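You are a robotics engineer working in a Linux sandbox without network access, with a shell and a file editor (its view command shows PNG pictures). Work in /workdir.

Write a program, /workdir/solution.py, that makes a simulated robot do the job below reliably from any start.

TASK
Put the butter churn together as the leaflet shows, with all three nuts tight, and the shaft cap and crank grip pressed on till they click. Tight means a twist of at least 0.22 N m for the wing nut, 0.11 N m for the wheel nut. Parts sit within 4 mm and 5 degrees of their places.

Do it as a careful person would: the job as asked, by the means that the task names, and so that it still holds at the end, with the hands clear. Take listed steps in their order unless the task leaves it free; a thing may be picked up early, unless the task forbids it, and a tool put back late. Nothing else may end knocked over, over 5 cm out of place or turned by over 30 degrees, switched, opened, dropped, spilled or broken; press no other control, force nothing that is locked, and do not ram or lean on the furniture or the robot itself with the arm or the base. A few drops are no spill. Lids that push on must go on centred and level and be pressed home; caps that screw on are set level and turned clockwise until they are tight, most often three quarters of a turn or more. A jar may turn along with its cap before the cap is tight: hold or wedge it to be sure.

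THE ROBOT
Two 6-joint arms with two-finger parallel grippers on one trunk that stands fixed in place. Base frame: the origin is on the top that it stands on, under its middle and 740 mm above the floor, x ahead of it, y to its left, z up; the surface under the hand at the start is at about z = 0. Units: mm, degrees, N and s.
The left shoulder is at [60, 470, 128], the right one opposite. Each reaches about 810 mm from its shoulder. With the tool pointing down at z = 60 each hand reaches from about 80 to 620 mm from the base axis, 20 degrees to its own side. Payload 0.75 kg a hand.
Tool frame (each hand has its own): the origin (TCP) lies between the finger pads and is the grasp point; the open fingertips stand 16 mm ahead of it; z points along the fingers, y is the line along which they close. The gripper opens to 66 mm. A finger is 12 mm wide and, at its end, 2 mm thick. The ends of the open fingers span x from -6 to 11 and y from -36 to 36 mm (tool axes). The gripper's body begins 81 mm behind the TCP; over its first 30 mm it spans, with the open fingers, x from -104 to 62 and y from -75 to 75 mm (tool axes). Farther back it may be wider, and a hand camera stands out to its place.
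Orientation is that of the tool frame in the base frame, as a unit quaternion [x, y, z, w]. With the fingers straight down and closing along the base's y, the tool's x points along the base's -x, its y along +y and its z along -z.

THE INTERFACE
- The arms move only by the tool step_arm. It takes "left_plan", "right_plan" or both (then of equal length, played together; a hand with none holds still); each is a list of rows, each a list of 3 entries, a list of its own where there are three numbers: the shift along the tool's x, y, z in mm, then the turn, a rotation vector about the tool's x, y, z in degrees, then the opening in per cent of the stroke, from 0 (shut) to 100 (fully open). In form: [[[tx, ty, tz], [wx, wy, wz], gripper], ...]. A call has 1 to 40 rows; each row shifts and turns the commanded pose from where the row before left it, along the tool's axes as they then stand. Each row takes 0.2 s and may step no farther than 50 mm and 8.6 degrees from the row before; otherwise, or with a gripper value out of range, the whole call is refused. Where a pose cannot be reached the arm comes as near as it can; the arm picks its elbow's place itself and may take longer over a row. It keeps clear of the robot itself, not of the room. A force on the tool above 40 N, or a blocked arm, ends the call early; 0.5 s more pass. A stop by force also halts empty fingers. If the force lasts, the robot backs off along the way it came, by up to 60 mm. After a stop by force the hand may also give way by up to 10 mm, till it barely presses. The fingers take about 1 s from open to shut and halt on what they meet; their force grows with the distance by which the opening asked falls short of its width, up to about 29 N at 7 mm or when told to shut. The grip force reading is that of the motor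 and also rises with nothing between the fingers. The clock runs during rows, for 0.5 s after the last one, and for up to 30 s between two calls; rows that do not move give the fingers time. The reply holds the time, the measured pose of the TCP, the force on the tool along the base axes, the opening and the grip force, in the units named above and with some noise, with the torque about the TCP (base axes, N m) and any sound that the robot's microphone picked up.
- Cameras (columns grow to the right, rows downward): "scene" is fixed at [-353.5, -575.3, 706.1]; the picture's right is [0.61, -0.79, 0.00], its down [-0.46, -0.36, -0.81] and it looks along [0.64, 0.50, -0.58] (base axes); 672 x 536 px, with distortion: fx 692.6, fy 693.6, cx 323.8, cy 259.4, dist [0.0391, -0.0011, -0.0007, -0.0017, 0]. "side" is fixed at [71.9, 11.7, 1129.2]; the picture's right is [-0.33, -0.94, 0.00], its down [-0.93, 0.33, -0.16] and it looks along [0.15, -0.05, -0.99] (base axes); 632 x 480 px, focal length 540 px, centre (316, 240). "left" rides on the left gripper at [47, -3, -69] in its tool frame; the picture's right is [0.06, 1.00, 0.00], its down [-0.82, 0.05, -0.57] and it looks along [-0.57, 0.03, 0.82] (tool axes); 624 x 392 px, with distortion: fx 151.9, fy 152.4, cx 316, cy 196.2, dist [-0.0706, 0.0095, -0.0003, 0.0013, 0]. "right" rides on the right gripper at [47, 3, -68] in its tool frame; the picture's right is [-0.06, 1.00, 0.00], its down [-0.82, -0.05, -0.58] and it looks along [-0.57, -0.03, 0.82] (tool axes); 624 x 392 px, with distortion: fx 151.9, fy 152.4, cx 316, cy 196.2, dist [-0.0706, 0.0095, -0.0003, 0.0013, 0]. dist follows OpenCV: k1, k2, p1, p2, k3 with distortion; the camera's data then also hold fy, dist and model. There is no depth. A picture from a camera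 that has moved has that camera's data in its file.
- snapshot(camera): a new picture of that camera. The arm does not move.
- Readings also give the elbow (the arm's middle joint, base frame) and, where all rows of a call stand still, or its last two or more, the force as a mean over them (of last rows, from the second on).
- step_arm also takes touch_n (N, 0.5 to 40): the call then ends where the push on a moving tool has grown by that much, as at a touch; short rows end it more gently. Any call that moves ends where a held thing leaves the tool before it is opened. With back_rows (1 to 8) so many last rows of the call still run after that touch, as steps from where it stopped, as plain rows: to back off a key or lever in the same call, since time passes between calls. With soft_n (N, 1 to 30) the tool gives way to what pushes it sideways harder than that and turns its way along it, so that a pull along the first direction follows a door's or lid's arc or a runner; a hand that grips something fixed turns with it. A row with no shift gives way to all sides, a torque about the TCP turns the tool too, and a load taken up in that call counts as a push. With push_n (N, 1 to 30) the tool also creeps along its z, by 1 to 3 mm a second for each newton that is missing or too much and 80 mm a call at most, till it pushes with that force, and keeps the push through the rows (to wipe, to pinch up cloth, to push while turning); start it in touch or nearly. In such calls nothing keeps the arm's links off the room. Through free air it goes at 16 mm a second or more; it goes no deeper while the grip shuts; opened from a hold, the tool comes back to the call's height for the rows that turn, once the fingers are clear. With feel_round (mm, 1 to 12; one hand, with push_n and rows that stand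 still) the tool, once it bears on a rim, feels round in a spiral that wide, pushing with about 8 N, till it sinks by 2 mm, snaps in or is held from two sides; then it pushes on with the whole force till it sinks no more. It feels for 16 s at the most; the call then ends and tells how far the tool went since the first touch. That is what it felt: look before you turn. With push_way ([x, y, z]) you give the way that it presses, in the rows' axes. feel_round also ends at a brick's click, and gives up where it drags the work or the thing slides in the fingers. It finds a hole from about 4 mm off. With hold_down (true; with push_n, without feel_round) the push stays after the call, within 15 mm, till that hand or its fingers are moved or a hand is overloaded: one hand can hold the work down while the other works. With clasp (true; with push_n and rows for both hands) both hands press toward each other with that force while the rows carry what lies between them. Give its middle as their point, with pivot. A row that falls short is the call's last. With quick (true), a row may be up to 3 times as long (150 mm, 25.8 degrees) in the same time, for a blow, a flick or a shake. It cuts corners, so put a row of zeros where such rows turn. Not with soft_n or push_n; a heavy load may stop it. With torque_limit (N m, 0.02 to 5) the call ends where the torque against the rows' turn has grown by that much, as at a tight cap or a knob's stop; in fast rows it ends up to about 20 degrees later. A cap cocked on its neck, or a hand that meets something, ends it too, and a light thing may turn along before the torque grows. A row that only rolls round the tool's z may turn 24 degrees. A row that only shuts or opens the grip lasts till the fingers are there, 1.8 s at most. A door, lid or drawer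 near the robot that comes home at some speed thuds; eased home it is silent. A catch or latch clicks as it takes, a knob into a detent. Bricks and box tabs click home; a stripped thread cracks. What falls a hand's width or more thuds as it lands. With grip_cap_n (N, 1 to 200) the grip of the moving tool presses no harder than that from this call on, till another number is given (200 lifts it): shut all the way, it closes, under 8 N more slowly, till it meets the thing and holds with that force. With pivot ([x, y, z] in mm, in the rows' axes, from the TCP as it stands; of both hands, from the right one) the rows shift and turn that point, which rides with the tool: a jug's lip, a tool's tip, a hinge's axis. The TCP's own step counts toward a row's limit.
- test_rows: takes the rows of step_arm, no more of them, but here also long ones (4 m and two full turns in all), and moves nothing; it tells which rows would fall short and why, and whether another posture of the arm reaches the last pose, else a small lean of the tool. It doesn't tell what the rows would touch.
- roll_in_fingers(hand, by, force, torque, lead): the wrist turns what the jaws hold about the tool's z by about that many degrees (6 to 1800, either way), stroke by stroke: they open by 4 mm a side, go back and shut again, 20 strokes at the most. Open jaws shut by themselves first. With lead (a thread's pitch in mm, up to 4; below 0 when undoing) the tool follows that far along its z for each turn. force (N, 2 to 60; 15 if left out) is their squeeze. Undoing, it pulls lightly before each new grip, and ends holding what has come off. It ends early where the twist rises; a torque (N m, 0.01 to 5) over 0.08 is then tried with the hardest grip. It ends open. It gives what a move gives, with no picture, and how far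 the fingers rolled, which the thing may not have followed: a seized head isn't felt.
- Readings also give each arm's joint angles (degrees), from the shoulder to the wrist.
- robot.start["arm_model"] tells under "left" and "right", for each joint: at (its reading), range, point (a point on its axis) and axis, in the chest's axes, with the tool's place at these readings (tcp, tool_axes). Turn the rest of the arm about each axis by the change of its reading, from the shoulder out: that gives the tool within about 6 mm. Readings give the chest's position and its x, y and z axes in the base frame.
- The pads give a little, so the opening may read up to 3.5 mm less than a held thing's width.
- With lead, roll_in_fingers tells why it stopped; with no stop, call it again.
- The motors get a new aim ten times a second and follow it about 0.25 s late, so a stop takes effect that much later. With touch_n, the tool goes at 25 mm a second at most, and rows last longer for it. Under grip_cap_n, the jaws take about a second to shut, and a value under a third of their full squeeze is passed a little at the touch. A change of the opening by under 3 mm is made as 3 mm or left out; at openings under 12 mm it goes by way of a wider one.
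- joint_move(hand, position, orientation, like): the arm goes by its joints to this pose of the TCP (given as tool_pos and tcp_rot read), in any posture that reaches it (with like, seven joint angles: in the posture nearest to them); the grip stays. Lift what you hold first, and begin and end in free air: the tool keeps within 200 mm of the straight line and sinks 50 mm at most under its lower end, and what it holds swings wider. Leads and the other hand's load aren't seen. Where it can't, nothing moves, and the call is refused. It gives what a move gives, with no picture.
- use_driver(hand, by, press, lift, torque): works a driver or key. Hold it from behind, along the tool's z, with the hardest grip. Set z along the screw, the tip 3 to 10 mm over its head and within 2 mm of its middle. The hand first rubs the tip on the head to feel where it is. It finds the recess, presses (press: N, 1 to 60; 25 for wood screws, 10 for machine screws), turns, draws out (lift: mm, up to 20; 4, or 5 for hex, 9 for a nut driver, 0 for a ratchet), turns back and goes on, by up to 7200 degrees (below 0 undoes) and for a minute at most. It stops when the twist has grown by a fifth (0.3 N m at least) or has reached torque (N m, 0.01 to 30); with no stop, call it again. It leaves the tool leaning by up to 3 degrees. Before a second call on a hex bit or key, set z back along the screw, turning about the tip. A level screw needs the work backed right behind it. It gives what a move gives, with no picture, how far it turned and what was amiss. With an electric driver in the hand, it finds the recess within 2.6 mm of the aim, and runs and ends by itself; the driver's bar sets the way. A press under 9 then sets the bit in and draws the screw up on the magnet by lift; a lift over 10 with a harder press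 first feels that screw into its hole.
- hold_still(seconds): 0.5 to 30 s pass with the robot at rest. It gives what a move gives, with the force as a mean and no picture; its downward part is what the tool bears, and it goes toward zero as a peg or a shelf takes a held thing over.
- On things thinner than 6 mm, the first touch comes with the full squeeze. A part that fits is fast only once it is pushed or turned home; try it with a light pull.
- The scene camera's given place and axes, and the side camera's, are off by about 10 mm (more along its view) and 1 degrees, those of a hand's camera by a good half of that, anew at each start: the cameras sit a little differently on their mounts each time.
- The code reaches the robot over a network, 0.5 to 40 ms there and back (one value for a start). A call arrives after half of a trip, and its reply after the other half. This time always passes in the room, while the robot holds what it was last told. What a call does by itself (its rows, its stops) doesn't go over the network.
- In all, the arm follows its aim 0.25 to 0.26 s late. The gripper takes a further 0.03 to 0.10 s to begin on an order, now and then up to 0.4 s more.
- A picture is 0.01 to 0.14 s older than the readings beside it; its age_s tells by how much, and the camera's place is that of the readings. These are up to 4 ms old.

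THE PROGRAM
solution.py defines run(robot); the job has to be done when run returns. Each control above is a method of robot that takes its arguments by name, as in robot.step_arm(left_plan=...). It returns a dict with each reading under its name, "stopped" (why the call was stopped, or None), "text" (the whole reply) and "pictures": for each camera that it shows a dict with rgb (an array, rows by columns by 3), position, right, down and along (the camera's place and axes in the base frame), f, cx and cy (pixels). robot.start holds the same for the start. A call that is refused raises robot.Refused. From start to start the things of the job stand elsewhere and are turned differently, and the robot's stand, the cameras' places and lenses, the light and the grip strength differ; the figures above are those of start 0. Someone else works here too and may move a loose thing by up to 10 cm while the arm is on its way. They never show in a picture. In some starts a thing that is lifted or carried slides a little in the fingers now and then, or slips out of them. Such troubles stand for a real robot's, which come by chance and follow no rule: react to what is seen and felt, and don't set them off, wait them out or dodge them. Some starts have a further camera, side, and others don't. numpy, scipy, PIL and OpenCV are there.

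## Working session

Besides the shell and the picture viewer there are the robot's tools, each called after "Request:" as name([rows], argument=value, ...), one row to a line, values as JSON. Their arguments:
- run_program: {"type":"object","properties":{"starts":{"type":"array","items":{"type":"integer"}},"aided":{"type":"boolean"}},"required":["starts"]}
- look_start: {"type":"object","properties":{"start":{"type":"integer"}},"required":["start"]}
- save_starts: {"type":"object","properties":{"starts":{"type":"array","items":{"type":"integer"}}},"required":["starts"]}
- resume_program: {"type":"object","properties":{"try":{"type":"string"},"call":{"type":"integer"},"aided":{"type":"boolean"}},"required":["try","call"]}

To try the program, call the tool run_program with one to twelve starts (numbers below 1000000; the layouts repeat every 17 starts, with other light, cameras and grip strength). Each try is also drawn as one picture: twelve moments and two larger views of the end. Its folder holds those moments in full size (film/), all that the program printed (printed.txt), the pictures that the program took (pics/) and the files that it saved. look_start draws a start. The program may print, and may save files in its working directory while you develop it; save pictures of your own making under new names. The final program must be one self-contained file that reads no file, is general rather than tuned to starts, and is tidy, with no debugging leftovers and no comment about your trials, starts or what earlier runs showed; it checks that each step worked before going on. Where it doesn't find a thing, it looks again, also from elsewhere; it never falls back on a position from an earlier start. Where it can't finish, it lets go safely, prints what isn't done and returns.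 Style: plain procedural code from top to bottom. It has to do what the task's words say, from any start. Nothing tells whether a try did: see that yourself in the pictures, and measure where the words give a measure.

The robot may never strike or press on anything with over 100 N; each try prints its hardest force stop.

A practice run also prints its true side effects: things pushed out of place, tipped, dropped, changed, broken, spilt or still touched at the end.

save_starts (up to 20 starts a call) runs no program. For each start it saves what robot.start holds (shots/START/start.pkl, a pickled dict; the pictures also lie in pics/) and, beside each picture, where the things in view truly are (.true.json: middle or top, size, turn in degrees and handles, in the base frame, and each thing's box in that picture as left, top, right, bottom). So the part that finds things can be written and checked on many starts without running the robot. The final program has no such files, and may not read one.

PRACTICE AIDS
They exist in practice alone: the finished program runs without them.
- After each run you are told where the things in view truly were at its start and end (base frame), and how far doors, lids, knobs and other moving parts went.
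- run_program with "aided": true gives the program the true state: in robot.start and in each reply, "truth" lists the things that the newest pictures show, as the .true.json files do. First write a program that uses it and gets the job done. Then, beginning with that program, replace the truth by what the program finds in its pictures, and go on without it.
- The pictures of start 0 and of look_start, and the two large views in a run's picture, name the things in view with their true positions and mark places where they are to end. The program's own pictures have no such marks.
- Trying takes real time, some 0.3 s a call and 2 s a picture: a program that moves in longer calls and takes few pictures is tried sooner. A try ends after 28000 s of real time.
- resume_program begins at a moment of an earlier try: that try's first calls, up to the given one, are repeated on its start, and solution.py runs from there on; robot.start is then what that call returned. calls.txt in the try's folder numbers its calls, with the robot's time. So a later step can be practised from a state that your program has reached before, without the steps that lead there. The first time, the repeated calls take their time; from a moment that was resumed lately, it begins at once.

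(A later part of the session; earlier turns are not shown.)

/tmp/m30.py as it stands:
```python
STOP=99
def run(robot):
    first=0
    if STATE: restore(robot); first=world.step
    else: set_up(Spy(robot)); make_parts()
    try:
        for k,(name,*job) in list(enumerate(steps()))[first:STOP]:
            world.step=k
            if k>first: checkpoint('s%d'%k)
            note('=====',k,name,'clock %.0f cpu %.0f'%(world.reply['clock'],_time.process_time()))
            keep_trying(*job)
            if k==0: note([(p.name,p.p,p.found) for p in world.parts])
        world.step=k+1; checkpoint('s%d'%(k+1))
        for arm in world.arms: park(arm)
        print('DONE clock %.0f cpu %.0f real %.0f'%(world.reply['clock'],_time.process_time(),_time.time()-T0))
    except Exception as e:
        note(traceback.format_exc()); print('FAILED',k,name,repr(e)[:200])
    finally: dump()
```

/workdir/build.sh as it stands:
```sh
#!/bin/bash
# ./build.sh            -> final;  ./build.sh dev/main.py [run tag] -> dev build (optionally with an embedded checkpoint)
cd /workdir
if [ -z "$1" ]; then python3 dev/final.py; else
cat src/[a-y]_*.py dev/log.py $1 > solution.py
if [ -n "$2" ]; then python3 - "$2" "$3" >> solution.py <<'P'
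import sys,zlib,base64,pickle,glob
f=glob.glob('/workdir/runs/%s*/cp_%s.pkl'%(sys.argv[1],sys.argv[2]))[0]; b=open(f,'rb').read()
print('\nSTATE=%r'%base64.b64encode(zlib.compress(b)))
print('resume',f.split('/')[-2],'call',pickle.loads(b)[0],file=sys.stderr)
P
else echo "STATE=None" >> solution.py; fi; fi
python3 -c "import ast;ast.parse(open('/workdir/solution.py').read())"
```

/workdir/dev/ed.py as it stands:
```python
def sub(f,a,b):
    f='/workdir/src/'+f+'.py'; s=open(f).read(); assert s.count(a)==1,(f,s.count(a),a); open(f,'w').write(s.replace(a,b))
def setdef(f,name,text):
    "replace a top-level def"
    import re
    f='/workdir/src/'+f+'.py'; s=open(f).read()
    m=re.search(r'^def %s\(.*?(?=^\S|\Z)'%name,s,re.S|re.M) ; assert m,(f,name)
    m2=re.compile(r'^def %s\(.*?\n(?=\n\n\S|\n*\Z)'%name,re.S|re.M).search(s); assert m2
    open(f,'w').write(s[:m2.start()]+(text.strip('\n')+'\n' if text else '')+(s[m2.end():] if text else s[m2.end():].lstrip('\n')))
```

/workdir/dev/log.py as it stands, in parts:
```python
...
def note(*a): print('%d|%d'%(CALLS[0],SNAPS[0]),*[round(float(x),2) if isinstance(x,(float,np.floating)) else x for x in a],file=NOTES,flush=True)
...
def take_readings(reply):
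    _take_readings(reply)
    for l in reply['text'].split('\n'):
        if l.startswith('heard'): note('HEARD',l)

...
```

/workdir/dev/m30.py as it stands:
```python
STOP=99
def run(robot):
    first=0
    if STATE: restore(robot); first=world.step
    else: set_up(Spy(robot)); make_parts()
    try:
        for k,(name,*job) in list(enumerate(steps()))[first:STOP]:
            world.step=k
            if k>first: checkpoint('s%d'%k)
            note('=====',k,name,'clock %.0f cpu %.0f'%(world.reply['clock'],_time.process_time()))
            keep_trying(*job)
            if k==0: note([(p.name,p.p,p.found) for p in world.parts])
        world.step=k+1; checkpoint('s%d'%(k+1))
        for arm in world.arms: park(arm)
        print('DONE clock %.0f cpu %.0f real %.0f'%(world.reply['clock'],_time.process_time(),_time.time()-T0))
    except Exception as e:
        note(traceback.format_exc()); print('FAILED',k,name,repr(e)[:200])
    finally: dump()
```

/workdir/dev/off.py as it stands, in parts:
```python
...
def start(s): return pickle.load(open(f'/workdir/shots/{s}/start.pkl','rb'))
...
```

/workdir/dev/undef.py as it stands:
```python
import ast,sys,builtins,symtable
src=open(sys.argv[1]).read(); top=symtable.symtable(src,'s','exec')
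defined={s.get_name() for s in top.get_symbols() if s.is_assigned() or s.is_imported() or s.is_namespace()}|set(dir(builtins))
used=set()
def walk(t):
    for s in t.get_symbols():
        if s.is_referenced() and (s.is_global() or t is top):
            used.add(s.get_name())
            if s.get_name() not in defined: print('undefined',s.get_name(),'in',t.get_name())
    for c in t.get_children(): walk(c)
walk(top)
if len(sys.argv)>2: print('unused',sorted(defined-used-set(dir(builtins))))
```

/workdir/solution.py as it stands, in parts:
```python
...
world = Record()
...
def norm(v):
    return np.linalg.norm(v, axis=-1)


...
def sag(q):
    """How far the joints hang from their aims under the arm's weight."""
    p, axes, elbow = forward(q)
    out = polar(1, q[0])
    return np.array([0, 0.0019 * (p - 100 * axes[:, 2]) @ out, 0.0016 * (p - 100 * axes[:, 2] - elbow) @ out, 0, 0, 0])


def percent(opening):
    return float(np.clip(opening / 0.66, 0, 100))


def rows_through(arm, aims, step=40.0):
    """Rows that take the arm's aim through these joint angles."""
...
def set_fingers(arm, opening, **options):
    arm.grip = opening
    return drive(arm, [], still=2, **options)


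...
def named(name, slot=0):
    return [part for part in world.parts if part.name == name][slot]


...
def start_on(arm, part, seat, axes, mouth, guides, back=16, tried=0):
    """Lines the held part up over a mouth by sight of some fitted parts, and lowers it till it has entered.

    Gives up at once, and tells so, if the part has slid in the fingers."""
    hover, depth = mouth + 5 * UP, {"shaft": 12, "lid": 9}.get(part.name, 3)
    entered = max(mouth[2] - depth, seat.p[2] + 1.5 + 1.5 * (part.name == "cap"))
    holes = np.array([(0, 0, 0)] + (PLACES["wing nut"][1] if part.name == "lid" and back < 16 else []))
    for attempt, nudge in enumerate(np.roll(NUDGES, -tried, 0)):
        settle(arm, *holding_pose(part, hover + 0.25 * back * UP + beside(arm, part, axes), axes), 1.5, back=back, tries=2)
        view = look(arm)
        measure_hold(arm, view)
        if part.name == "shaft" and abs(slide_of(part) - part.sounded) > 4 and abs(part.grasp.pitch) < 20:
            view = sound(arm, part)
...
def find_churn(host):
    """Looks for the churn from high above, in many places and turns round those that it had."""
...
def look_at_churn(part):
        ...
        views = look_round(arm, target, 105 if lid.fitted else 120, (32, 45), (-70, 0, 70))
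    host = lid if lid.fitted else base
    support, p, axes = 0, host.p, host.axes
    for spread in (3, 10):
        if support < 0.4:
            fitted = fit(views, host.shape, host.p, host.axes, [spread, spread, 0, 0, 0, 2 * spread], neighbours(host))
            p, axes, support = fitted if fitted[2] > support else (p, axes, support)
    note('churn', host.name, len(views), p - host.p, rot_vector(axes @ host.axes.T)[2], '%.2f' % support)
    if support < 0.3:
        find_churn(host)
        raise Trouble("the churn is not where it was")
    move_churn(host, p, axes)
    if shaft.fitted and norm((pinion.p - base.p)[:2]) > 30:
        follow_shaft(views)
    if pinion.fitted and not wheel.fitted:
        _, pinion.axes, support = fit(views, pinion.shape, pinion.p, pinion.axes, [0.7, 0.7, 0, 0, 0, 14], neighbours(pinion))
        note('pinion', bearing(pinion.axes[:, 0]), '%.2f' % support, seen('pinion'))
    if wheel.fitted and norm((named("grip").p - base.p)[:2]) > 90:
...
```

```bash
cd /workdir; cat > /tmp/t4.py <<'E'
exec(open('/workdir/dev/ed.py').read())
sub('h_seat','{"shaft": 12, "lid": 9}.get(part.name, 3)','{"shaft": 12, "lid": 9, "seal": 6}.get(part.name, 3)')
sub('m_steps','''    if support < 0.3:
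        find_churn(host)''','''    if support < (0.22 if norm(p - host.p) < 2 else 0.3):
        find_churn(host)''')
E
python3 /tmp/t4.py
cat > dev/inject.py <<'E'
# dev only: opens the fingers in mid-carry, to practise the recovery
_go=go; DROPS={}; DROP=[None]
def go(arm,path):
    part=arm.held
    if DROP[0] is None: DROP[0]=np.random.default_rng(int(abs(np.array(world.robot.start['pictures']['left']['rgb'],float).sum()))%2**31+SEED)
    key=part and (part.name,part.slot)
    if part and len(path)>4 and key not in DROPS and DROP[0].random()<INJECT.get(part.name,INJECT['*']):
        DROPS[key]=1; k=int(DROP[0].integers(3,len(path)+1))
        rows=rows_through(arm,[q-sag(q) for q in path[:k]],45)
        for r in rows[-2:]: r[2]=percent(part.width+12)
        for first in range(0,len(rows),40): take_readings(world.robot.step_arm(**{arm.name+'_plan':rows[first:first+40]}))
        arm.aim=path[k-1]-sag(path[k-1]); note('INJECT',part.name,k,len(path),arm.p,'from base',arm.p-named('base').p)
        print('dropped on purpose:',part.name)
        set_fingers(arm,0)
    return _go(arm,path)
E
(echo "INJECT={'*':0.22,'shaft':0.25,'jar':0.12}; SEED=0"; cat dev/inject.py dev/m30.py) > /tmp/mi.py; sed -i 's/>3100/>LIMIT/; s/>3300/>LIMIT+200/; s/^LOG=\[\]; /LIMIT=4000; LOG=[]; /' dev/log.py; ./build.sh /tmp/mi.py; python3 dev/undef.py solution.py
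```

```text
(no output)
```

Request:
run_program(starts=[120,121,122,123,124,125,126,127,128,129,130,131], aided=true)

```text
start 120: the program ran to its end; ended at 587 s after 303 calls; force stops 0; side effects: none; picture: runs/054_start120/film.png
truly, at the start (base frame, mm): churn base middle [322.0, 83.0, 74.0], turned -91.0 degrees; churn jar middle [165.0, 25.0, 56.0], turned 11.0 degrees; churn shaft middle [400.0, 230.0, 83.0], turned -90.0 degrees; churn paddle middle [415.0, 350.0, 15.0], turned -83.0 degrees; churn paddle middle [120.0, 182.0, 15.0], turned 112.0 degrees; seal ring middle [329.0, 479.0, 7.0], turned -18.0 degrees; churn lid middle [215.0, -184.0, 28.0], turned -121.0 degrees; small pinion middle [454.0, 59.0, 8.0], turned 6.0 degrees; spacer bush middle [322.0, -406.0, 6.0], turned -164.0 degrees; crank wheel middle [392.0, -261.0, 14.0], turned -150.0 degrees; cork stopper middle [319.0, 228.0, 13.0], turned 67.0 degrees; wing nut middle [408.0, -129.0, 8.0], turned 61.0 degrees; wing nut middle [503.0, -363.0, 8.0], turned -71.0 degrees; shaft cap middle [437.0, 121.0, 8.0], turned 0.0 degrees; wheel nut middle [490.0, -255.0, 11.0], turned 15.0 degrees; crank grip middle [419.0, -55.0, 10.0], turned 168.0 degrees
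truly, at the end (base frame, mm): churn base middle [315.0, 97.0, 74.0], turned -85.0 degrees; churn jar middle [316.0, 97.0, 66.0], turned 9.0 degrees; churn shaft middle [309.0, 159.0, 20.0], turned 100.0 degrees; churn paddle middle [415.0, 350.0, 15.0], turned -83.0 degrees; churn paddle middle [120.0, 182.0, 15.0], turned 112.0 degrees; seal ring middle [329.0, 479.0, 7.0], turned -18.0 degrees; churn lid middle [215.0, -184.0, 28.0], turned -121.0 degrees; small pinion middle [338.0, 295.0, 8.0], turned 140.0 degrees; spacer bush middle [322.0, -406.0, 6.0], turned -164.0 degrees; crank wheel middle [392.0, -261.0, 14.0], turned -150.0 degrees; cork stopper middle [319.0, 228.0, 13.0], turned 67.0 degrees; wing nut middle [408.0, -129.0, 8.0], turned 61.0 degrees; wing nut middle [503.0, -363.0, 8.0], turned -71.0 degrees; shaft cap middle [176.0, 256.0, 8.0], turned 20.0 degrees; wheel nut middle [490.0, -255.0, 11.0], turned 15.0 degrees; crank grip middle [256.0, 330.0, 9.0], turned 106.0 degrees
dropped on purpose: shaft
Trying again: the shaft has slipped out of the fingers
Trying again: the shaft is not in its holder
FAILED 3 the shaft Missing('the shaft is not in its holder')

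start 121: the simulator could not run this start; take another

start 122: the program ran to its end; ended at 577 s after 321 calls; force stops 0; side effects: none; picture: runs/054_start122/film.png
truly, at the start (base frame, mm): churn base middle [345.0, 8.0, 74.0], turned 163.0 degrees; churn jar middle [234.0, 219.0, 56.0], turned 54.0 degrees; churn shaft middle [450.0, 180.0, 83.0], turned -90.0 degrees; churn paddle middle [385.0, 270.0, 15.0], turned -170.0 degrees; churn paddle middle [687.0, 360.0, 15.0], turned -118.0 degrees; seal ring middle [446.0, 506.0, 7.0], turned -11.0 degrees; churn lid middle [359.0, -189.0, 28.0], turned -87.0 degrees; small pinion middle [395.0, -498.0, 8.0], turned 93.0 degrees; spacer bush middle [610.0, -447.0, 6.0], turned 155.0 degrees; crank wheel middle [183.0, -215.0, 14.0], turned -62.0 degrees; cork stopper middle [314.0, -309.0, 13.0], turned 13.0 degrees; wing nut middle [292.0, -364.0, 8.0], turned 102.0 degrees; wing nut middle [638.0, -345.0, 8.0], turned 174.0 degrees; shaft cap middle [494.0, 277.0, 8.0], turned -179.0 degrees; wheel nut middle [448.0, -333.0, 11.0], turned 69.0 degrees; crank grip middle [145.0, -26.0, 10.0], turned -14.0 degrees
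truly, at the end (base frame, mm): churn base middle [283.0, 80.0, 74.0], turned 138.0 degrees; churn jar middle [283.0, 79.0, 66.0], turned 70.0 degrees; churn shaft middle [364.0, 198.0, 17.0], turned 94.0 degrees; churn paddle middle [385.0, 270.0, 15.0], turned -170.0 degrees; churn paddle middle [687.0, 360.0, 15.0], turned -118.0 degrees; seal ring middle [446.0, 506.0, 7.0], turned -11.0 degrees; churn lid middle [359.0, -189.0, 28.0], turned -87.0 degrees; small pinion middle [395.0, -498.0, 8.0], turned 93.0 degrees; spacer bush middle [610.0, -447.0, 6.0], turned 155.0 degrees; crank wheel middle [183.0, -215.0, 14.0], turned -62.0 degrees; cork stopper middle [314.0, -309.0, 13.0], turned 13.0 degrees; wing nut middle [292.0, -364.0, 8.0], turned 102.0 degrees; wing nut middle [638.0, -345.0, 8.0], turned 174.0 degrees; shaft cap middle [494.0, 277.0, 8.0], turned -179.0 degrees; wheel nut middle [448.0, -333.0, 11.0], turned 69.0 degrees; crank grip middle [119.0, -34.0, 10.0], turned -163.0 degrees
dropped on purpose: shaft
Trying again: the shaft has slipped out of the fingers
Trying again: the shaft is not in its holder
FAILED 3 the shaft Missing('the shaft is not in its holder')

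start 123: the program ran to its end; ended at 579 s after 290 calls; force stops 0; side effects: ch jar is still touched; picture: runs/054_start123/film.png
truly, at the start (base frame, mm): churn base middle [274.0, 61.0, 74.0], turned -74.0 degrees; churn jar middle [274.0, 255.0, 56.0], turned 67.0 degrees; churn shaft middle [400.0, 230.0, 83.0], turned -90.0 degrees; churn paddle middle [462.0, 351.0, 15.0], turned -98.0 degrees; churn paddle middle [526.0, 541.0, 15.0], turned -152.0 degrees; seal ring middle [289.0, 564.0, 7.0], turned -7.0 degrees; churn lid middle [181.0, -174.0, 28.0], turned -86.0 degrees; small pinion middle [378.0, -280.0, 8.0], turned 135.0 degrees; spacer bush middle [380.0, -159.0, 6.0], turned 61.0 degrees; crank wheel middle [271.0, -357.0, 14.0], turned 99.0 degrees; cork stopper middle [71.0, 157.0, 13.0], turned -52.0 degrees; wing nut middle [127.0, 53.0, 8.0], turned 42.0 degrees; wing nut middle [450.0, -125.0, 8.0], turned 84.0 degrees; shaft cap middle [317.0, 473.0, 8.0], turned 149.0 degrees; wheel nut middle [425.0, 42.0, 11.0], turned -177.0 degrees; crank grip middle [470.0, 237.0, 10.0], turned 132.0 degrees
truly, at the end (base frame, mm): churn base middle [257.0, 51.0, 74.0], turned -80.0 degrees; churn jar middle [253.0, 193.0, 62.0], turned 110.0 degrees; churn shaft middle [481.0, 278.0, 15.0], turned -109.0 degrees; churn paddle middle [462.0, 351.0, 15.0], turned -98.0 degrees; churn paddle middle [526.0, 541.0, 15.0], turned -152.0 degrees; seal ring middle [289.0, 564.0, 7.0], turned -7.0 degrees; churn lid middle [181.0, -174.0, 28.0], turned -86.0 degrees; small pinion middle [378.0, -280.0, 8.0], turned 135.0 degrees; spacer bush middle [380.0, -159.0, 6.0], turned 61.0 degrees; crank wheel middle [271.0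, -357.0, 14.0], turned 99.0 degrees; cork stopper middle [71.0, 157.0, 13.0], turned -52.0 degrees; wing nut middle [98.0, -67.0, 8.0], turned 125.0 degrees; wing nut middle [450.0, -125.0, 8.0], turned 84.0 degrees; shaft cap middle [317.0, 473.0, 8.0], turned 149.0 degrees; wheel nut middle [425.0, 42.0, 11.0], turned -177.0 degrees; crank grip middle [474.0, 241.0, 10.0], turned 52.0 degrees
Trying again: the wing nut has slipped out of the fingers
dropped on purpose: wing nut
Trying again: the wing nut has slipped out of the fingers
dropped on purpose: jar
dropped on purpose: shaft
Trying again: the shaft has slipped out of the fingers
Trying again: the shaft is not in its holder
FAILED 3 the shaft Missing('the shaft is not in its holder')

start 124: the program ran to its end; ended at 473 s after 239 calls; force stops 0; side effects: none; picture: runs/054_start124/film.png
truly, at the start (base frame, mm): churn base middle [290.0, 0.0, 74.0], turned -81.0 degrees; churn jar middle [99.0, 176.0, 56.0], turned -91.0 degrees; churn shaft middle [350.0, 180.0, 83.0], turned -90.0 degrees; churn paddle middle [301.0, 447.0, 15.0], turned 84.0 degrees; churn paddle middle [544.0, 332.0, 15.0], turned -63.0 degrees; seal ring middle [329.0, 290.0, 7.0], turned 174.0 degrees; churn lid middle [35.0, -188.0, 28.0], turned -101.0 degrees; small pinion middle [312.0, -444.0, 8.0], turned 159.0 degrees; spacer bush middle [377.0, -438.0, 6.0], turned -175.0 degrees; crank wheel middle [308.0, -291.0, 14.0], turned 164.0 degrees; cork stopper middle [418.0, -37.0, 13.0], turned -137.0 degrees; wing nut middle [369.0, -204.0, 8.0], turned -96.0 degrees; wing nut middle [175.0, -162.0, 8.0], turned -156.0 degrees; shaft cap middle [115.0, -50.0, 8.0], turned 108.0 degrees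; wheel nut middle [416.0, -173.0, 11.0], turned -54.0 degrees; crank grip middle [175.0, -74.0, 10.0], turned -76.0 degrees
truly, at the end (base frame, mm): churn base middle [258.0, 78.0, 74.0], turned -72.0 degrees; churn jar middle [260.0, 78.0, 66.0], turned -76.0 degrees; churn shaft middle [255.0, 71.0, 79.0], turned -128.0 degrees; churn paddle middle [301.0, 447.0, 15.0], turned 84.0 degrees; churn paddle middle [544.0, 332.0, 15.0], turned -63.0 degrees; seal ring middle [329.0, 290.0, 7.0], turned 174.0 degrees; churn lid middle [35.0, -188.0, 28.0], turned -101.0 degrees; small pinion middle [312.0, -444.0, 8.0], turned 159.0 degrees; spacer bush middle [377.0, -438.0, 6.0], turned -175.0 degrees; crank wheel middle [308.0, -291.0, 14.0], turned 164.0 degrees; cork stopper middle [418.0, -37.0, 13.0], turned -137.0 degrees; wing nut middle [369.0, -204.0, 8.0], turned -96.0 degrees; wing nut middle [175.0, -162.0, 8.0], turned -156.0 degrees; shaft cap middle [115.0, -50.0, 8.0], turned 108.0 degrees; wheel nut middle [416.0, -173.0, 11.0], turned -54.0 degrees; crank grip middle [434.0, 378.0, 24.0], turned 21.0 degrees
dropped on purpose: shaft
Trying again: the shaft has slipped out of the fingers
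Trying again: the shaft is not in its holder
FAILED 3 the shaft Missing('the shaft is not in its holder')

start 125: the program ran to its end; ended at 3257 s after 1683 calls; force stops 1, the hardest at 40 N; side effects: none; picture: runs/054_start125/film.png
truly, at the start (base frame, mm): churn base middle [280.0, 46.0, 74.0], turned -102.0 degrees; churn jar middle [217.0, 312.0, 56.0], turned -160.0 degrees; churn shaft middle [400.0, 230.0, 83.0], turned -90.0 degrees; churn paddle middle [524.0, 362.0, 15.0], turned 2.0 degrees; churn paddle middle [378.0, 546.0, 15.0], turned -142.0 degrees; seal ring middle [231.0, 497.0, 7.0], turned -160.0 degrees; churn lid middle [304.0, -165.0, 28.0], turned -90.0 degrees; small pinion middle [157.0, -138.0, 8.0], turned -92.0 degrees; spacer bush middle [421.0, -328.0, 6.0], turned -63.0 degrees; crank wheel middle [94.0, -300.0, 14.0], turned 32.0 degrees; cork stopper middle [143.0, 186.0, 13.0], turned 117.0 degrees; wing nut middle [97.0, 69.0, 8.0], turned -164.0 degrees; wing nut middle [340.0, -335.0, 8.0], turned 39.0 degrees; shaft cap middle [444.0, 123.0, 8.0], turned 149.0 degrees; wheel nut middle [547.0, -219.0, 11.0], turned 82.0 degrees; crank grip middle [425.0, -1.0, 10.0], turned -159.0 degrees
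truly, at the end (base frame, mm): churn base middle [272.0, 69.0, 74.0], turned -94.0 degrees; churn jar middle [272.0, 68.0, 66.0], turned 155.0 degrees; churn shaft middle [271.0, 69.0, 96.0], turned -116.0 degrees; churn paddle middle [271.0, 68.0, 62.0], turned -116.0 degrees; churn paddle middle [271.0, 69.0, 92.0], turned 154.0 degrees; seal ring middle [272.0, 67.0, 118.0], turned 50.0 degrees; churn lid middle [275.0, 69.0, 152.0], turned -94.0 degrees; small pinion middle [271.0, 70.0, 159.0], turned -20.0 degrees; crank wheel middle [322.0, 67.0, 164.0], turned -95.0 degrees; cork stopper middle [238.0, 71.0, 140.0], turned -153.0 degrees; wing nut middle [277.0, 141.0, 149.0], turned 178.0 degrees; wing nut middle [268.0, -3.0, 149.0], turned 94.0 degrees; shaft cap middle [271.0, 70.0, 175.0], turned 134.0 degrees; wheel nut middle [322.0, 66.0, 183.0], turned 69.0 degrees; crank grip middle [320.0, 38.0, 188.0], turned -160.0 degrees
Trying again: the fingers have not got hold of the wing nut
Trying again: the wing nut is not where it was
Trying again: the fingers do not get round the wing nut
Trying again: the fingers do not get round the wing nut
dropped on purpose: wheel
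Trying again: the wheel has slipped out of the fingers
dropped on purpose: grip
Trying again: the grip has slipped out of the fingers
DONE clock 3257 cpu 226 real 2214

start 126: the program ran to its end; ended at 2005 s after 1073 calls; force stops 0; side effects: ch wing1 is still touched; picture: runs/054_start126/film.png
truly, at the start (base frame, mm): churn base middle [425.0, 88.0, 74.0], turned 84.0 degrees; churn jar middle [230.0, 272.0, 56.0], turned 76.0 degrees; churn shaft middle [450.0, 230.0, 83.0], turned -90.0 degrees; churn paddle middle [541.0, 269.0, 15.0], turned -12.0 degrees; churn paddle middle [484.0, 417.0, 15.0], turned 143.0 degrees; seal ring middle [312.0, 461.0, 7.0], turned -87.0 degrees; churn lid middle [353.0, -148.0, 28.0], turned -86.0 degrees; small pinion middle [241.0, -258.0, 8.0], turned -143.0 degrees; spacer bush middle [395.0, -311.0, 6.0], turned 108.0 degrees; crank wheel middle [288.0, -360.0, 14.0], turned -169.0 degrees; cork stopper middle [285.0, 22.0, 13.0], turned -16.0 degrees; wing nut middle [502.0, -81.0, 8.0], turned -168.0 degrees; wing nut middle [463.0, -203.0, 8.0], turned 175.0 degrees; shaft cap middle [306.0, 100.0, 8.0], turned -34.0 degrees; wheel nut middle [542.0, -311.0, 11.0], turned 43.0 degrees; crank grip middle [152.0, -26.0, 10.0], turned -67.0 degrees
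truly, at the end (base frame, mm): churn base middle [333.0, 121.0, 74.0], turned 108.0 degrees; churn jar middle [333.0, 120.0, 66.0], turned 75.0 degrees; churn shaft middle [333.0, 120.0, 96.0], turned -112.0 degrees; churn paddle middle [333.0, 120.0, 62.0], turned -113.0 degrees; churn paddle middle [333.0, 119.0, 92.0], turned 158.0 degrees; seal ring middle [333.0, 119.0, 118.0], turned -163.0 degrees; churn lid middle [337.0, 121.0, 152.0], turned -71.0 degrees; small pinion middle [241.0, -258.0, 8.0], turned -143.0 degrees; spacer bush middle [395.0, -311.0, 6.0], turned 108.0 degrees; crank wheel middle [288.0, -360.0, 14.0], turned -169.0 degrees; cork stopper middle [239.0, -40.0, 13.0], turned -36.0 degrees; wing nut middle [33.0, 49.0, 16.0], turned -124.0 degrees; wing nut middle [463.0, -203.0, 8.0], turned 175.0 degrees; shaft cap middle [156.0, 80.0, 8.0], turned -55.0 degrees; wheel nut middle [542.0, -311.0, 11.0], turned 43.0 degrees; crank grip middle [152.0, -26.0, 10.0], turned -67.0 degrees
Trying again: the cap has slid in the fingers
dropped on purpose: paddle
Trying again: the paddle has slipped out of the fingers
Trying again: the paddle is not where it was
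dropped on purpose: wing nut
Trying again: the wing nut has slipped out of the fingers
Trying again: the wing nut is not to be found
FAILED 8 the wing nut Missing('the wing nut is not to be found')

start 127: the program ran to its end; ended at 3253 s after 1795 calls; force stops 0; side effects: none; picture: runs/054_start127/film.png
truly, at the start (base frame, mm): churn base middle [320.0, -46.0, 74.0], turned -89.0 degrees; churn jar middle [303.0, 142.0, 56.0], turned -174.0 degrees; churn shaft middle [400.0, 130.0, 83.0], turned -90.0 degrees; churn paddle middle [289.0, 365.0, 15.0], turned 125.0 degrees; churn paddle middle [440.0, 322.0, 15.0], turned 149.0 degrees; seal ring middle [120.0, 146.0, 7.0], turned -3.0 degrees; churn lid middle [100.0, -265.0, 28.0], turned -176.0 degrees; small pinion middle [414.0, -403.0, 8.0], turned -137.0 degrees; spacer bush middle [458.0, -268.0, 6.0], turned -93.0 degrees; crank wheel middle [300.0, -217.0, 14.0], turned -113.0 degrees; cork stopper middle [393.0, -201.0, 13.0], turned -33.0 degrees; wing nut middle [91.0, -32.0, 8.0], turned -45.0 degrees; wing nut middle [443.0, 57.0, 8.0], turned -83.0 degrees; shaft cap middle [152.0, -35.0, 8.0], turned 137.0 degrees; wheel nut middle [407.0, -519.0, 11.0], turned 162.0 degrees; crank grip middle [191.0, -116.0, 10.0], turned 2.0 degrees
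truly, at the end (base frame, mm): churn base middle [273.0, 89.0, 74.0], turned -66.0 degrees; churn jar middle [273.0, 88.0, 66.0], turned -148.0 degrees; churn shaft middle [272.0, 88.0, 96.0], turned -99.0 degrees; churn paddle middle [272.0, 87.0, 62.0], turned 171.0 degrees; churn paddle middle [272.0, 87.0, 92.0], turned 81.0 degrees; seal ring middle [272.0, 87.0, 118.0], turned 21.0 degrees; churn lid middle [276.0, 90.0, 152.0], turned -66.0 degrees; small pinion middle [272.0, 87.0, 159.0], turned -9.0 degrees; spacer bush middle [319.0, 109.0, 145.0], turned -10.0 degrees; crank wheel middle [319.0, 109.0, 164.0], turned 132.0 degrees; cork stopper middle [242.0, 74.0, 140.0], turned -48.0 degrees; wing nut middle [244.0, 155.0, 149.0], turned -159.0 degrees; wing nut middle [303.0, 23.0, 149.0], turned -81.0 degrees; shaft cap middle [272.0, 88.0, 175.0], turned 152.0 degrees; wheel nut middle [320.0, 109.0, 183.0], turned 75.0 degrees; crank grip middle [300.0, 130.0, 188.0], turned 7.0 degrees
Trying again: the jar has slid in the fingers
dropped on purpose: paddle
Trying again: the paddle has slipped out of the fingers
dropped on purpose: pinion
Trying again: the pinion has slipped out of the fingers
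dropped on purpose: spacer
Trying again: the spacer has slipped out of the fingers
DONE clock 3253 cpu 146 real 2325

start 128: the program ran to its end; ended at 1825 s after 995 calls; force stops 0; side effects: none; picture: runs/054_start128/film.png
truly, at the start (base frame, mm): churn base middle [330.0, 13.0, 74.0], turned -93.0 degrees; churn jar middle [329.0, 239.0, 56.0], turned -6.0 degrees; churn shaft middle [450.0, 180.0, 83.0], turned -90.0 degrees; churn paddle middle [545.0, 288.0, 15.0], turned -66.0 degrees; churn paddle middle [499.0, 448.0, 15.0], turned 19.0 degrees; seal ring middle [338.0, 422.0, 7.0], turned 133.0 degrees; churn lid middle [302.0, -211.0, 28.0], turned -90.0 degrees; small pinion middle [418.0, -346.0, 8.0], turned 45.0 degrees; spacer bush middle [430.0, -228.0, 6.0], turned 157.0 degrees; crank wheel middle [609.0, -457.0, 14.0], turned 40.0 degrees; cork stopper middle [221.0, 174.0, 13.0], turned 16.0 degrees; wing nut middle [448.0, -28.0, 8.0], turned 122.0 degrees; wing nut middle [511.0, -425.0, 8.0], turned 8.0 degrees; shaft cap middle [200.0, 292.0, 8.0], turned -69.0 degrees; wheel nut middle [594.0, -308.0, 11.0], turned -77.0 degrees; crank grip middle [130.0, -68.0, 10.0], turned 177.0 degrees
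truly, at the end (base frame, mm): churn base middle [297.0, 92.0, 74.0], turned -75.0 degrees; churn jar middle [297.0, 91.0, 66.0], turned -34.0 degrees; churn shaft middle [297.0, 91.0, 96.0], turned -116.0 degrees; churn paddle middle [297.0, 91.0, 62.0], turned -116.0 degrees; churn paddle middle [297.0, 91.0, 92.0], turned -26.0 degrees; seal ring middle [296.0, 90.0, 118.0], turned 87.0 degrees; churn lid middle [300.0, 92.0, 152.0], turned -75.0 degrees; small pinion middle [418.0, -346.0, 8.0], turned 45.0 degrees; spacer bush middle [430.0, -228.0, 6.0], turned 157.0 degrees; crank wheel middle [609.0, -457.0, 14.0], turned 40.0 degrees; cork stopper middle [275.0, 300.0, 13.0], turned 36.0 degrees; wing nut middle [256.0, 72.0, 149.0], turned 2.0 degrees; wing nut middle [511.0, -425.0, 8.0], turned 8.0 degrees; shaft cap middle [200.0, 292.0, 8.0], turned -69.0 degrees; wheel nut middle [594.0, -308.0, 11.0], turned -77.0 degrees; crank grip middle [130.0, -68.0, 10.0], turned 177.0 degrees
dropped on purpose: seal
Trying again: the seal has slipped out of the fingers
dropped on purpose: wing nut
Trying again: the wing nut has slipped out of the fingers
Trying again: the wing nut is not to be found
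FAILED 8 the wing nut Missing('the wing nut is not to be found')

start 129: the program ran to its end; ended at 3771 s after 2010 calls; force stops 0; side effects: none; picture: runs/054_start129/film.png
truly, at the start (base frame, mm): churn base middle [301.0, 55.0, 74.0], turned -90.0 degrees; churn jar middle [143.0, 214.0, 56.0], turned -127.0 degrees; churn shaft middle [400.0, 230.0, 83.0], turned -90.0 degrees; churn paddle middle [424.0, 323.0, 15.0], turned -173.0 degrees; churn paddle middle [542.0, 480.0, 15.0], turned -96.0 degrees; seal ring middle [238.0, 464.0, 7.0], turned -114.0 degrees; churn lid middle [181.0, -219.0, 28.0], turned 101.0 degrees; small pinion middle [517.0, -230.0, 8.0], turned 139.0 degrees; spacer bush middle [463.0, -183.0, 6.0], turned 35.0 degrees; crank wheel middle [324.0, -475.0, 14.0], turned -88.0 degrees; cork stopper middle [313.0, -153.0, 13.0], turned 122.0 degrees; wing nut middle [473.0, -93.0, 8.0], turned 156.0 degrees; wing nut middle [397.0, 113.0, 8.0], turned 100.0 degrees; shaft cap middle [465.0, 109.0, 8.0], turned -100.0 degrees; wheel nut middle [452.0, -232.0, 11.0], turned -71.0 degrees; crank grip middle [311.0, 269.0, 10.0], turned 43.0 degrees
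truly, at the end (base frame, mm): churn base middle [289.0, 88.0, 74.0], turned -81.0 degrees; churn jar middle [288.0, 88.0, 66.0], turned -127.0 degrees; churn shaft middle [289.0, 88.0, 96.0], turned -121.0 degrees; churn paddle middle [288.0, 88.0, 92.0], turned -32.0 degrees; churn paddle middle [288.0, 88.0, 62.0], turned -122.0 degrees; seal ring middle [288.0, 87.0, 118.0], turned -130.0 degrees; churn lid middle [293.0, 90.0, 152.0], turned -81.0 degrees; small pinion middle [290.0, 89.0, 159.0], turned 139.0 degrees; spacer bush middle [340.0, 97.0, 145.0], turned -157.0 degrees; crank wheel middle [340.0, 97.0, 165.0], turned 65.0 degrees; cork stopper middle [257.0, 84.0, 140.0], turned -99.0 degrees; wing nut middle [278.0, 159.0, 149.0], turned 17.0 degrees; wing nut middle [300.0, 17.0, 149.0], turned 106.0 degrees; shaft cap middle [290.0, 89.0, 175.0], turned 131.0 degrees; wheel nut middle [340.0, 97.0, 183.0], turned 163.0 degrees; crank grip middle [352.0, 123.0, 188.0], turned -48.0 degrees
dropped on purpose: paddle
Trying again: the paddle has slipped out of the fingers
dropped on purpose: paddle
Trying again: the paddle has slipped out of the fingers
Trying again: the lid is not where it was
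Trying again: no clear way for the right arm
dropped on purpose: wing nut
Trying again: the wing nut has slipped out of the fingers
dropped on purpose: cap
Trying again: the cap has slipped out of the fingers
dropped on purpose: wheel nut
Trying again: the wheel nut has slipped out of the fingers
dropped on purpose: grip
Trying again: the grip has slipped out of the fingers
DONE clock 3771 cpu 295 real 2542

start 130: the program ran to its end; ended at 4602 s after 2333 calls; force stops 0; side effects: none; picture: runs/054_start130/film.png
truly, at the start (base frame, mm): churn base middle [410.0, 31.0, 74.0], turned -34.0 degrees; churn jar middle [177.0, 107.0, 56.0], turned -80.0 degrees; churn shaft middle [450.0, 180.0, 83.0], turned -90.0 degrees; churn paddle middle [489.0, 403.0, 15.0], turned -82.0 degrees; churn paddle middle [398.0, 275.0, 15.0], turned 169.0 degrees; seal ring middle [214.0, 397.0, 7.0], turned 111.0 degrees; churn lid middle [402.0, -261.0, 28.0], turned -77.0 degrees; small pinion middle [271.0, -158.0, 8.0], turned -90.0 degrees; spacer bush middle [539.0, -442.0, 6.0], turned 167.0 degrees; crank wheel middle [569.0, -306.0, 14.0], turned -41.0 degrees; cork stopper middle [317.0, 236.0, 13.0], turned -98.0 degrees; wing nut middle [129.0, -219.0, 8.0], turned -56.0 degrees; wing nut middle [663.0, -372.0, 8.0], turned 134.0 degrees; shaft cap middle [522.0, 266.0, 8.0], turned 173.0 degrees; wheel nut middle [502.0, -132.0, 11.0], turned 107.0 degrees; crank grip middle [172.0, -101.0, 10.0], turned -97.0 degrees
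truly, at the end (base frame, mm): churn base middle [324.0, 120.0, 74.0], turned -48.0 degrees; churn jar middle [324.0, 119.0, 66.0], turned -70.0 degrees; churn shaft middle [323.0, 119.0, 96.0], turned -111.0 degrees; churn paddle middle [323.0, 119.0, 92.0], turned -107.0 degrees; churn paddle middle [323.0, 119.0, 62.0], turned 161.0 degrees; seal ring middle [324.0, 119.0, 118.0], turned 162.0 degrees; churn lid middle [325.0, 122.0, 152.0], turned -48.0 degrees; small pinion middle [80.0, 225.0, 11.0], turned -140.0 degrees; spacer bush middle [539.0, -442.0, 6.0], turned 167.0 degrees; crank wheel middle [569.0, -306.0, 14.0], turned -41.0 degrees; cork stopper middle [298.0, 98.0, 140.0], turned 86.0 degrees; wing nut middle [371.0, 66.0, 149.0], turned 102.0 degrees; wing nut middle [276.0, 174.0, 149.0], turned -165.0 degrees; shaft cap middle [522.0, 266.0, 8.0], turned 173.0 degrees; wheel nut middle [502.0, -132.0, 11.0], turned 107.0 degrees; crank grip middle [172.0, -101.0, 10.0], turned -97.0 degrees
dropped on purpose: paddle
Trying again: the paddle has slipped out of the fingers
dropped on purpose: seal
Trying again: the seal has slipped out of the fingers
dropped on purpose: wing nut
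Trying again: the wing nut has slipped out of the fingers
Trying again: the fingers have not got hold of the wing nut
dropped on purpose: cork
Trying again: the cork has slipped out of the fingers
dropped on purpose: pinion
Trying again: the pinion has slipped out of the fingers
Trying again: the pinion has slid in the fingers
Trying again: the pinion is not where it was
Trying again: the pinion is not where it was
Trying again: the pinion is not where it was
Trying again: the pinion cannot be made out
Trying again: the pinion is not where it was
Trying again: the pinion is not where it was
Trying again: the pinion cannot be made out
Trying again: the pinion cannot be made out
Trying again: the pinion cannot be made out
FAILED 12 the pinion Missing('the pinion is not to be found')

start 131: the program ran to its end; ended at 1900 s after 1032 calls; force stops 0; side effects: none; picture: runs/054_start131/film.png
truly, at the start (base frame, mm): churn base middle [438.0, 29.0, 74.0], turned 124.0 degrees; churn jar middle [203.0, 198.0, 56.0], turned -33.0 degrees; churn shaft middle [450.0, 180.0, 83.0], turned -90.0 degrees; churn paddle middle [549.0, 289.0, 15.0], turned -84.0 degrees; churn paddle middle [539.0, 394.0, 15.0], turned -175.0 degrees; seal ring middle [363.0, 471.0, 7.0], turned -87.0 degrees; churn lid middle [332.0, -246.0, 28.0], turned -87.0 degrees; small pinion middle [353.0, -373.0, 8.0], turned 145.0 degrees; spacer bush middle [435.0, -172.0, 6.0], turned -129.0 degrees; crank wheel middle [388.0, -519.0, 14.0], turned 152.0 degrees; cork stopper middle [215.0, -69.0, 13.0], turned -129.0 degrees; wing nut middle [575.0, -306.0, 8.0], turned -89.0 degrees; wing nut middle [196.0, -185.0, 8.0], turned -15.0 degrees; shaft cap middle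 [394.0, 210.0, 8.0], turned -44.0 degrees; wheel nut middle [152.0, -121.0, 11.0], turned -68.0 degrees; crank grip middle [335.0, 203.0, 10.0], turned 64.0 degrees
truly, at the end (base frame, mm): churn base middle [355.0, 127.0, 74.0], turned 127.0 degrees; churn jar middle [356.0, 126.0, 66.0], turned -17.0 degrees; churn shaft middle [356.0, 126.0, 96.0], turned -100.0 degrees; churn paddle middle [356.0, 126.0, 62.0], turned -99.0 degrees; churn paddle middle [357.0, 126.0, 92.0], turned 171.0 degrees; seal ring middle [357.0, 127.0, 118.0], turned -120.0 degrees; churn lid middle [170.0, 68.0, 10.0], turned -64.0 degrees; small pinion middle [353.0, -373.0, 8.0], turned 145.0 degrees; spacer bush middle [435.0, -172.0, 6.0], turned -129.0 degrees; crank wheel middle [388.0, -519.0, 14.0], turned 152.0 degrees; cork stopper middle [215.0, -69.0, 13.0], turned -129.0 degrees; wing nut middle [575.0, -306.0, 8.0], turned -89.0 degrees; wing nut middle [196.0, -185.0, 8.0], turned -15.0 degrees; shaft cap middle [445.0, 315.0, 8.0], turned 116.0 degrees; wheel nut middle [152.0, -121.0, 11.0], turned -68.0 degrees; crank grip middle [284.0, 356.0, 24.0], turned 19.0 degrees
dropped on purpose: paddle
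Trying again: the paddle has slipped out of the fingers
dropped on purpose: seal
Trying again: the seal has slipped out of the fingers
dropped on purpose: lid
Trying again: the lid has slipped out of the fingers
Trying again: the fingers do not get round the lid
Trying again: the fingers do not get round the lid
Trying again: the lid is not to be found
FAILED 7 the lid Missing('the lid is not to be found')
```

```bash
cd /workdir; ls; wc src/*.py; cat build.sh; ls runs | tail -20
```

```text
build.sh
dev
old
pics
runs
shots
solution.py
src
start0
tab.py
   220   1052   7879 src/a_core.py
   107    723   5552 src/b_calib.py
   283   1692  12486 src/c_motion.py
   173   1145   9991 src/d_shapes.py
   179   1298   9465 src/e_fit.py
   168   1112   7595 src/f_hands.py
   419   2837  20247 src/g_handle.py
   251   1718  12403 src/h_seat.py
   171    995   7213 src/i_screw.py
   114    749   5568 src/j_survey.py
   330   2190  17314 src/k_find.py
   140   1048   7329 src/l_base.py
   227   1408  10947 src/m_steps.py
    27     87    835 src/z_main.py
  2809  18054 134824 total
#!/bin/bash
# ./build.sh            -> final;  ./build.sh dev/main.py [run tag] -> dev build (optionally with an embedded checkpoint)
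cd /workdir
if [ -z "$1" ]; then python3 dev/final.py; else
cat src/[a-y]_*.py dev/log.py $1 > solution.py
if [ -n "$2" ]; then python3 - "$2" "$3" >> solution.py <<'P'
import sys,zlib,base64,pickle,glob
f=glob.glob('/workdir/runs/%s*/cp_%s.pkl'%(sys.argv[1],sys.argv[2]))[0]; b=open(f,'rb').read()
print('\nSTATE=%r'%base64.b64encode(zlib.compress(b)))
print('resume',f.split('/')[-2],'call',pickle.loads(b)[0],file=sys.stderr)
P
else echo "STATE=None" >> solution.py; fi; fi
python3 -c "import ast;ast.parse(open('/workdir/solution.py').read())"
053_start111
053_start112
053_start113
053_start114
053_start115
053_start116
053_start117
053_start118
053_start119
054_start120
054_start122
054_start123
054_start124
054_start125
054_start126
054_start127
054_start128
054_start129
054_start130
054_start131
```

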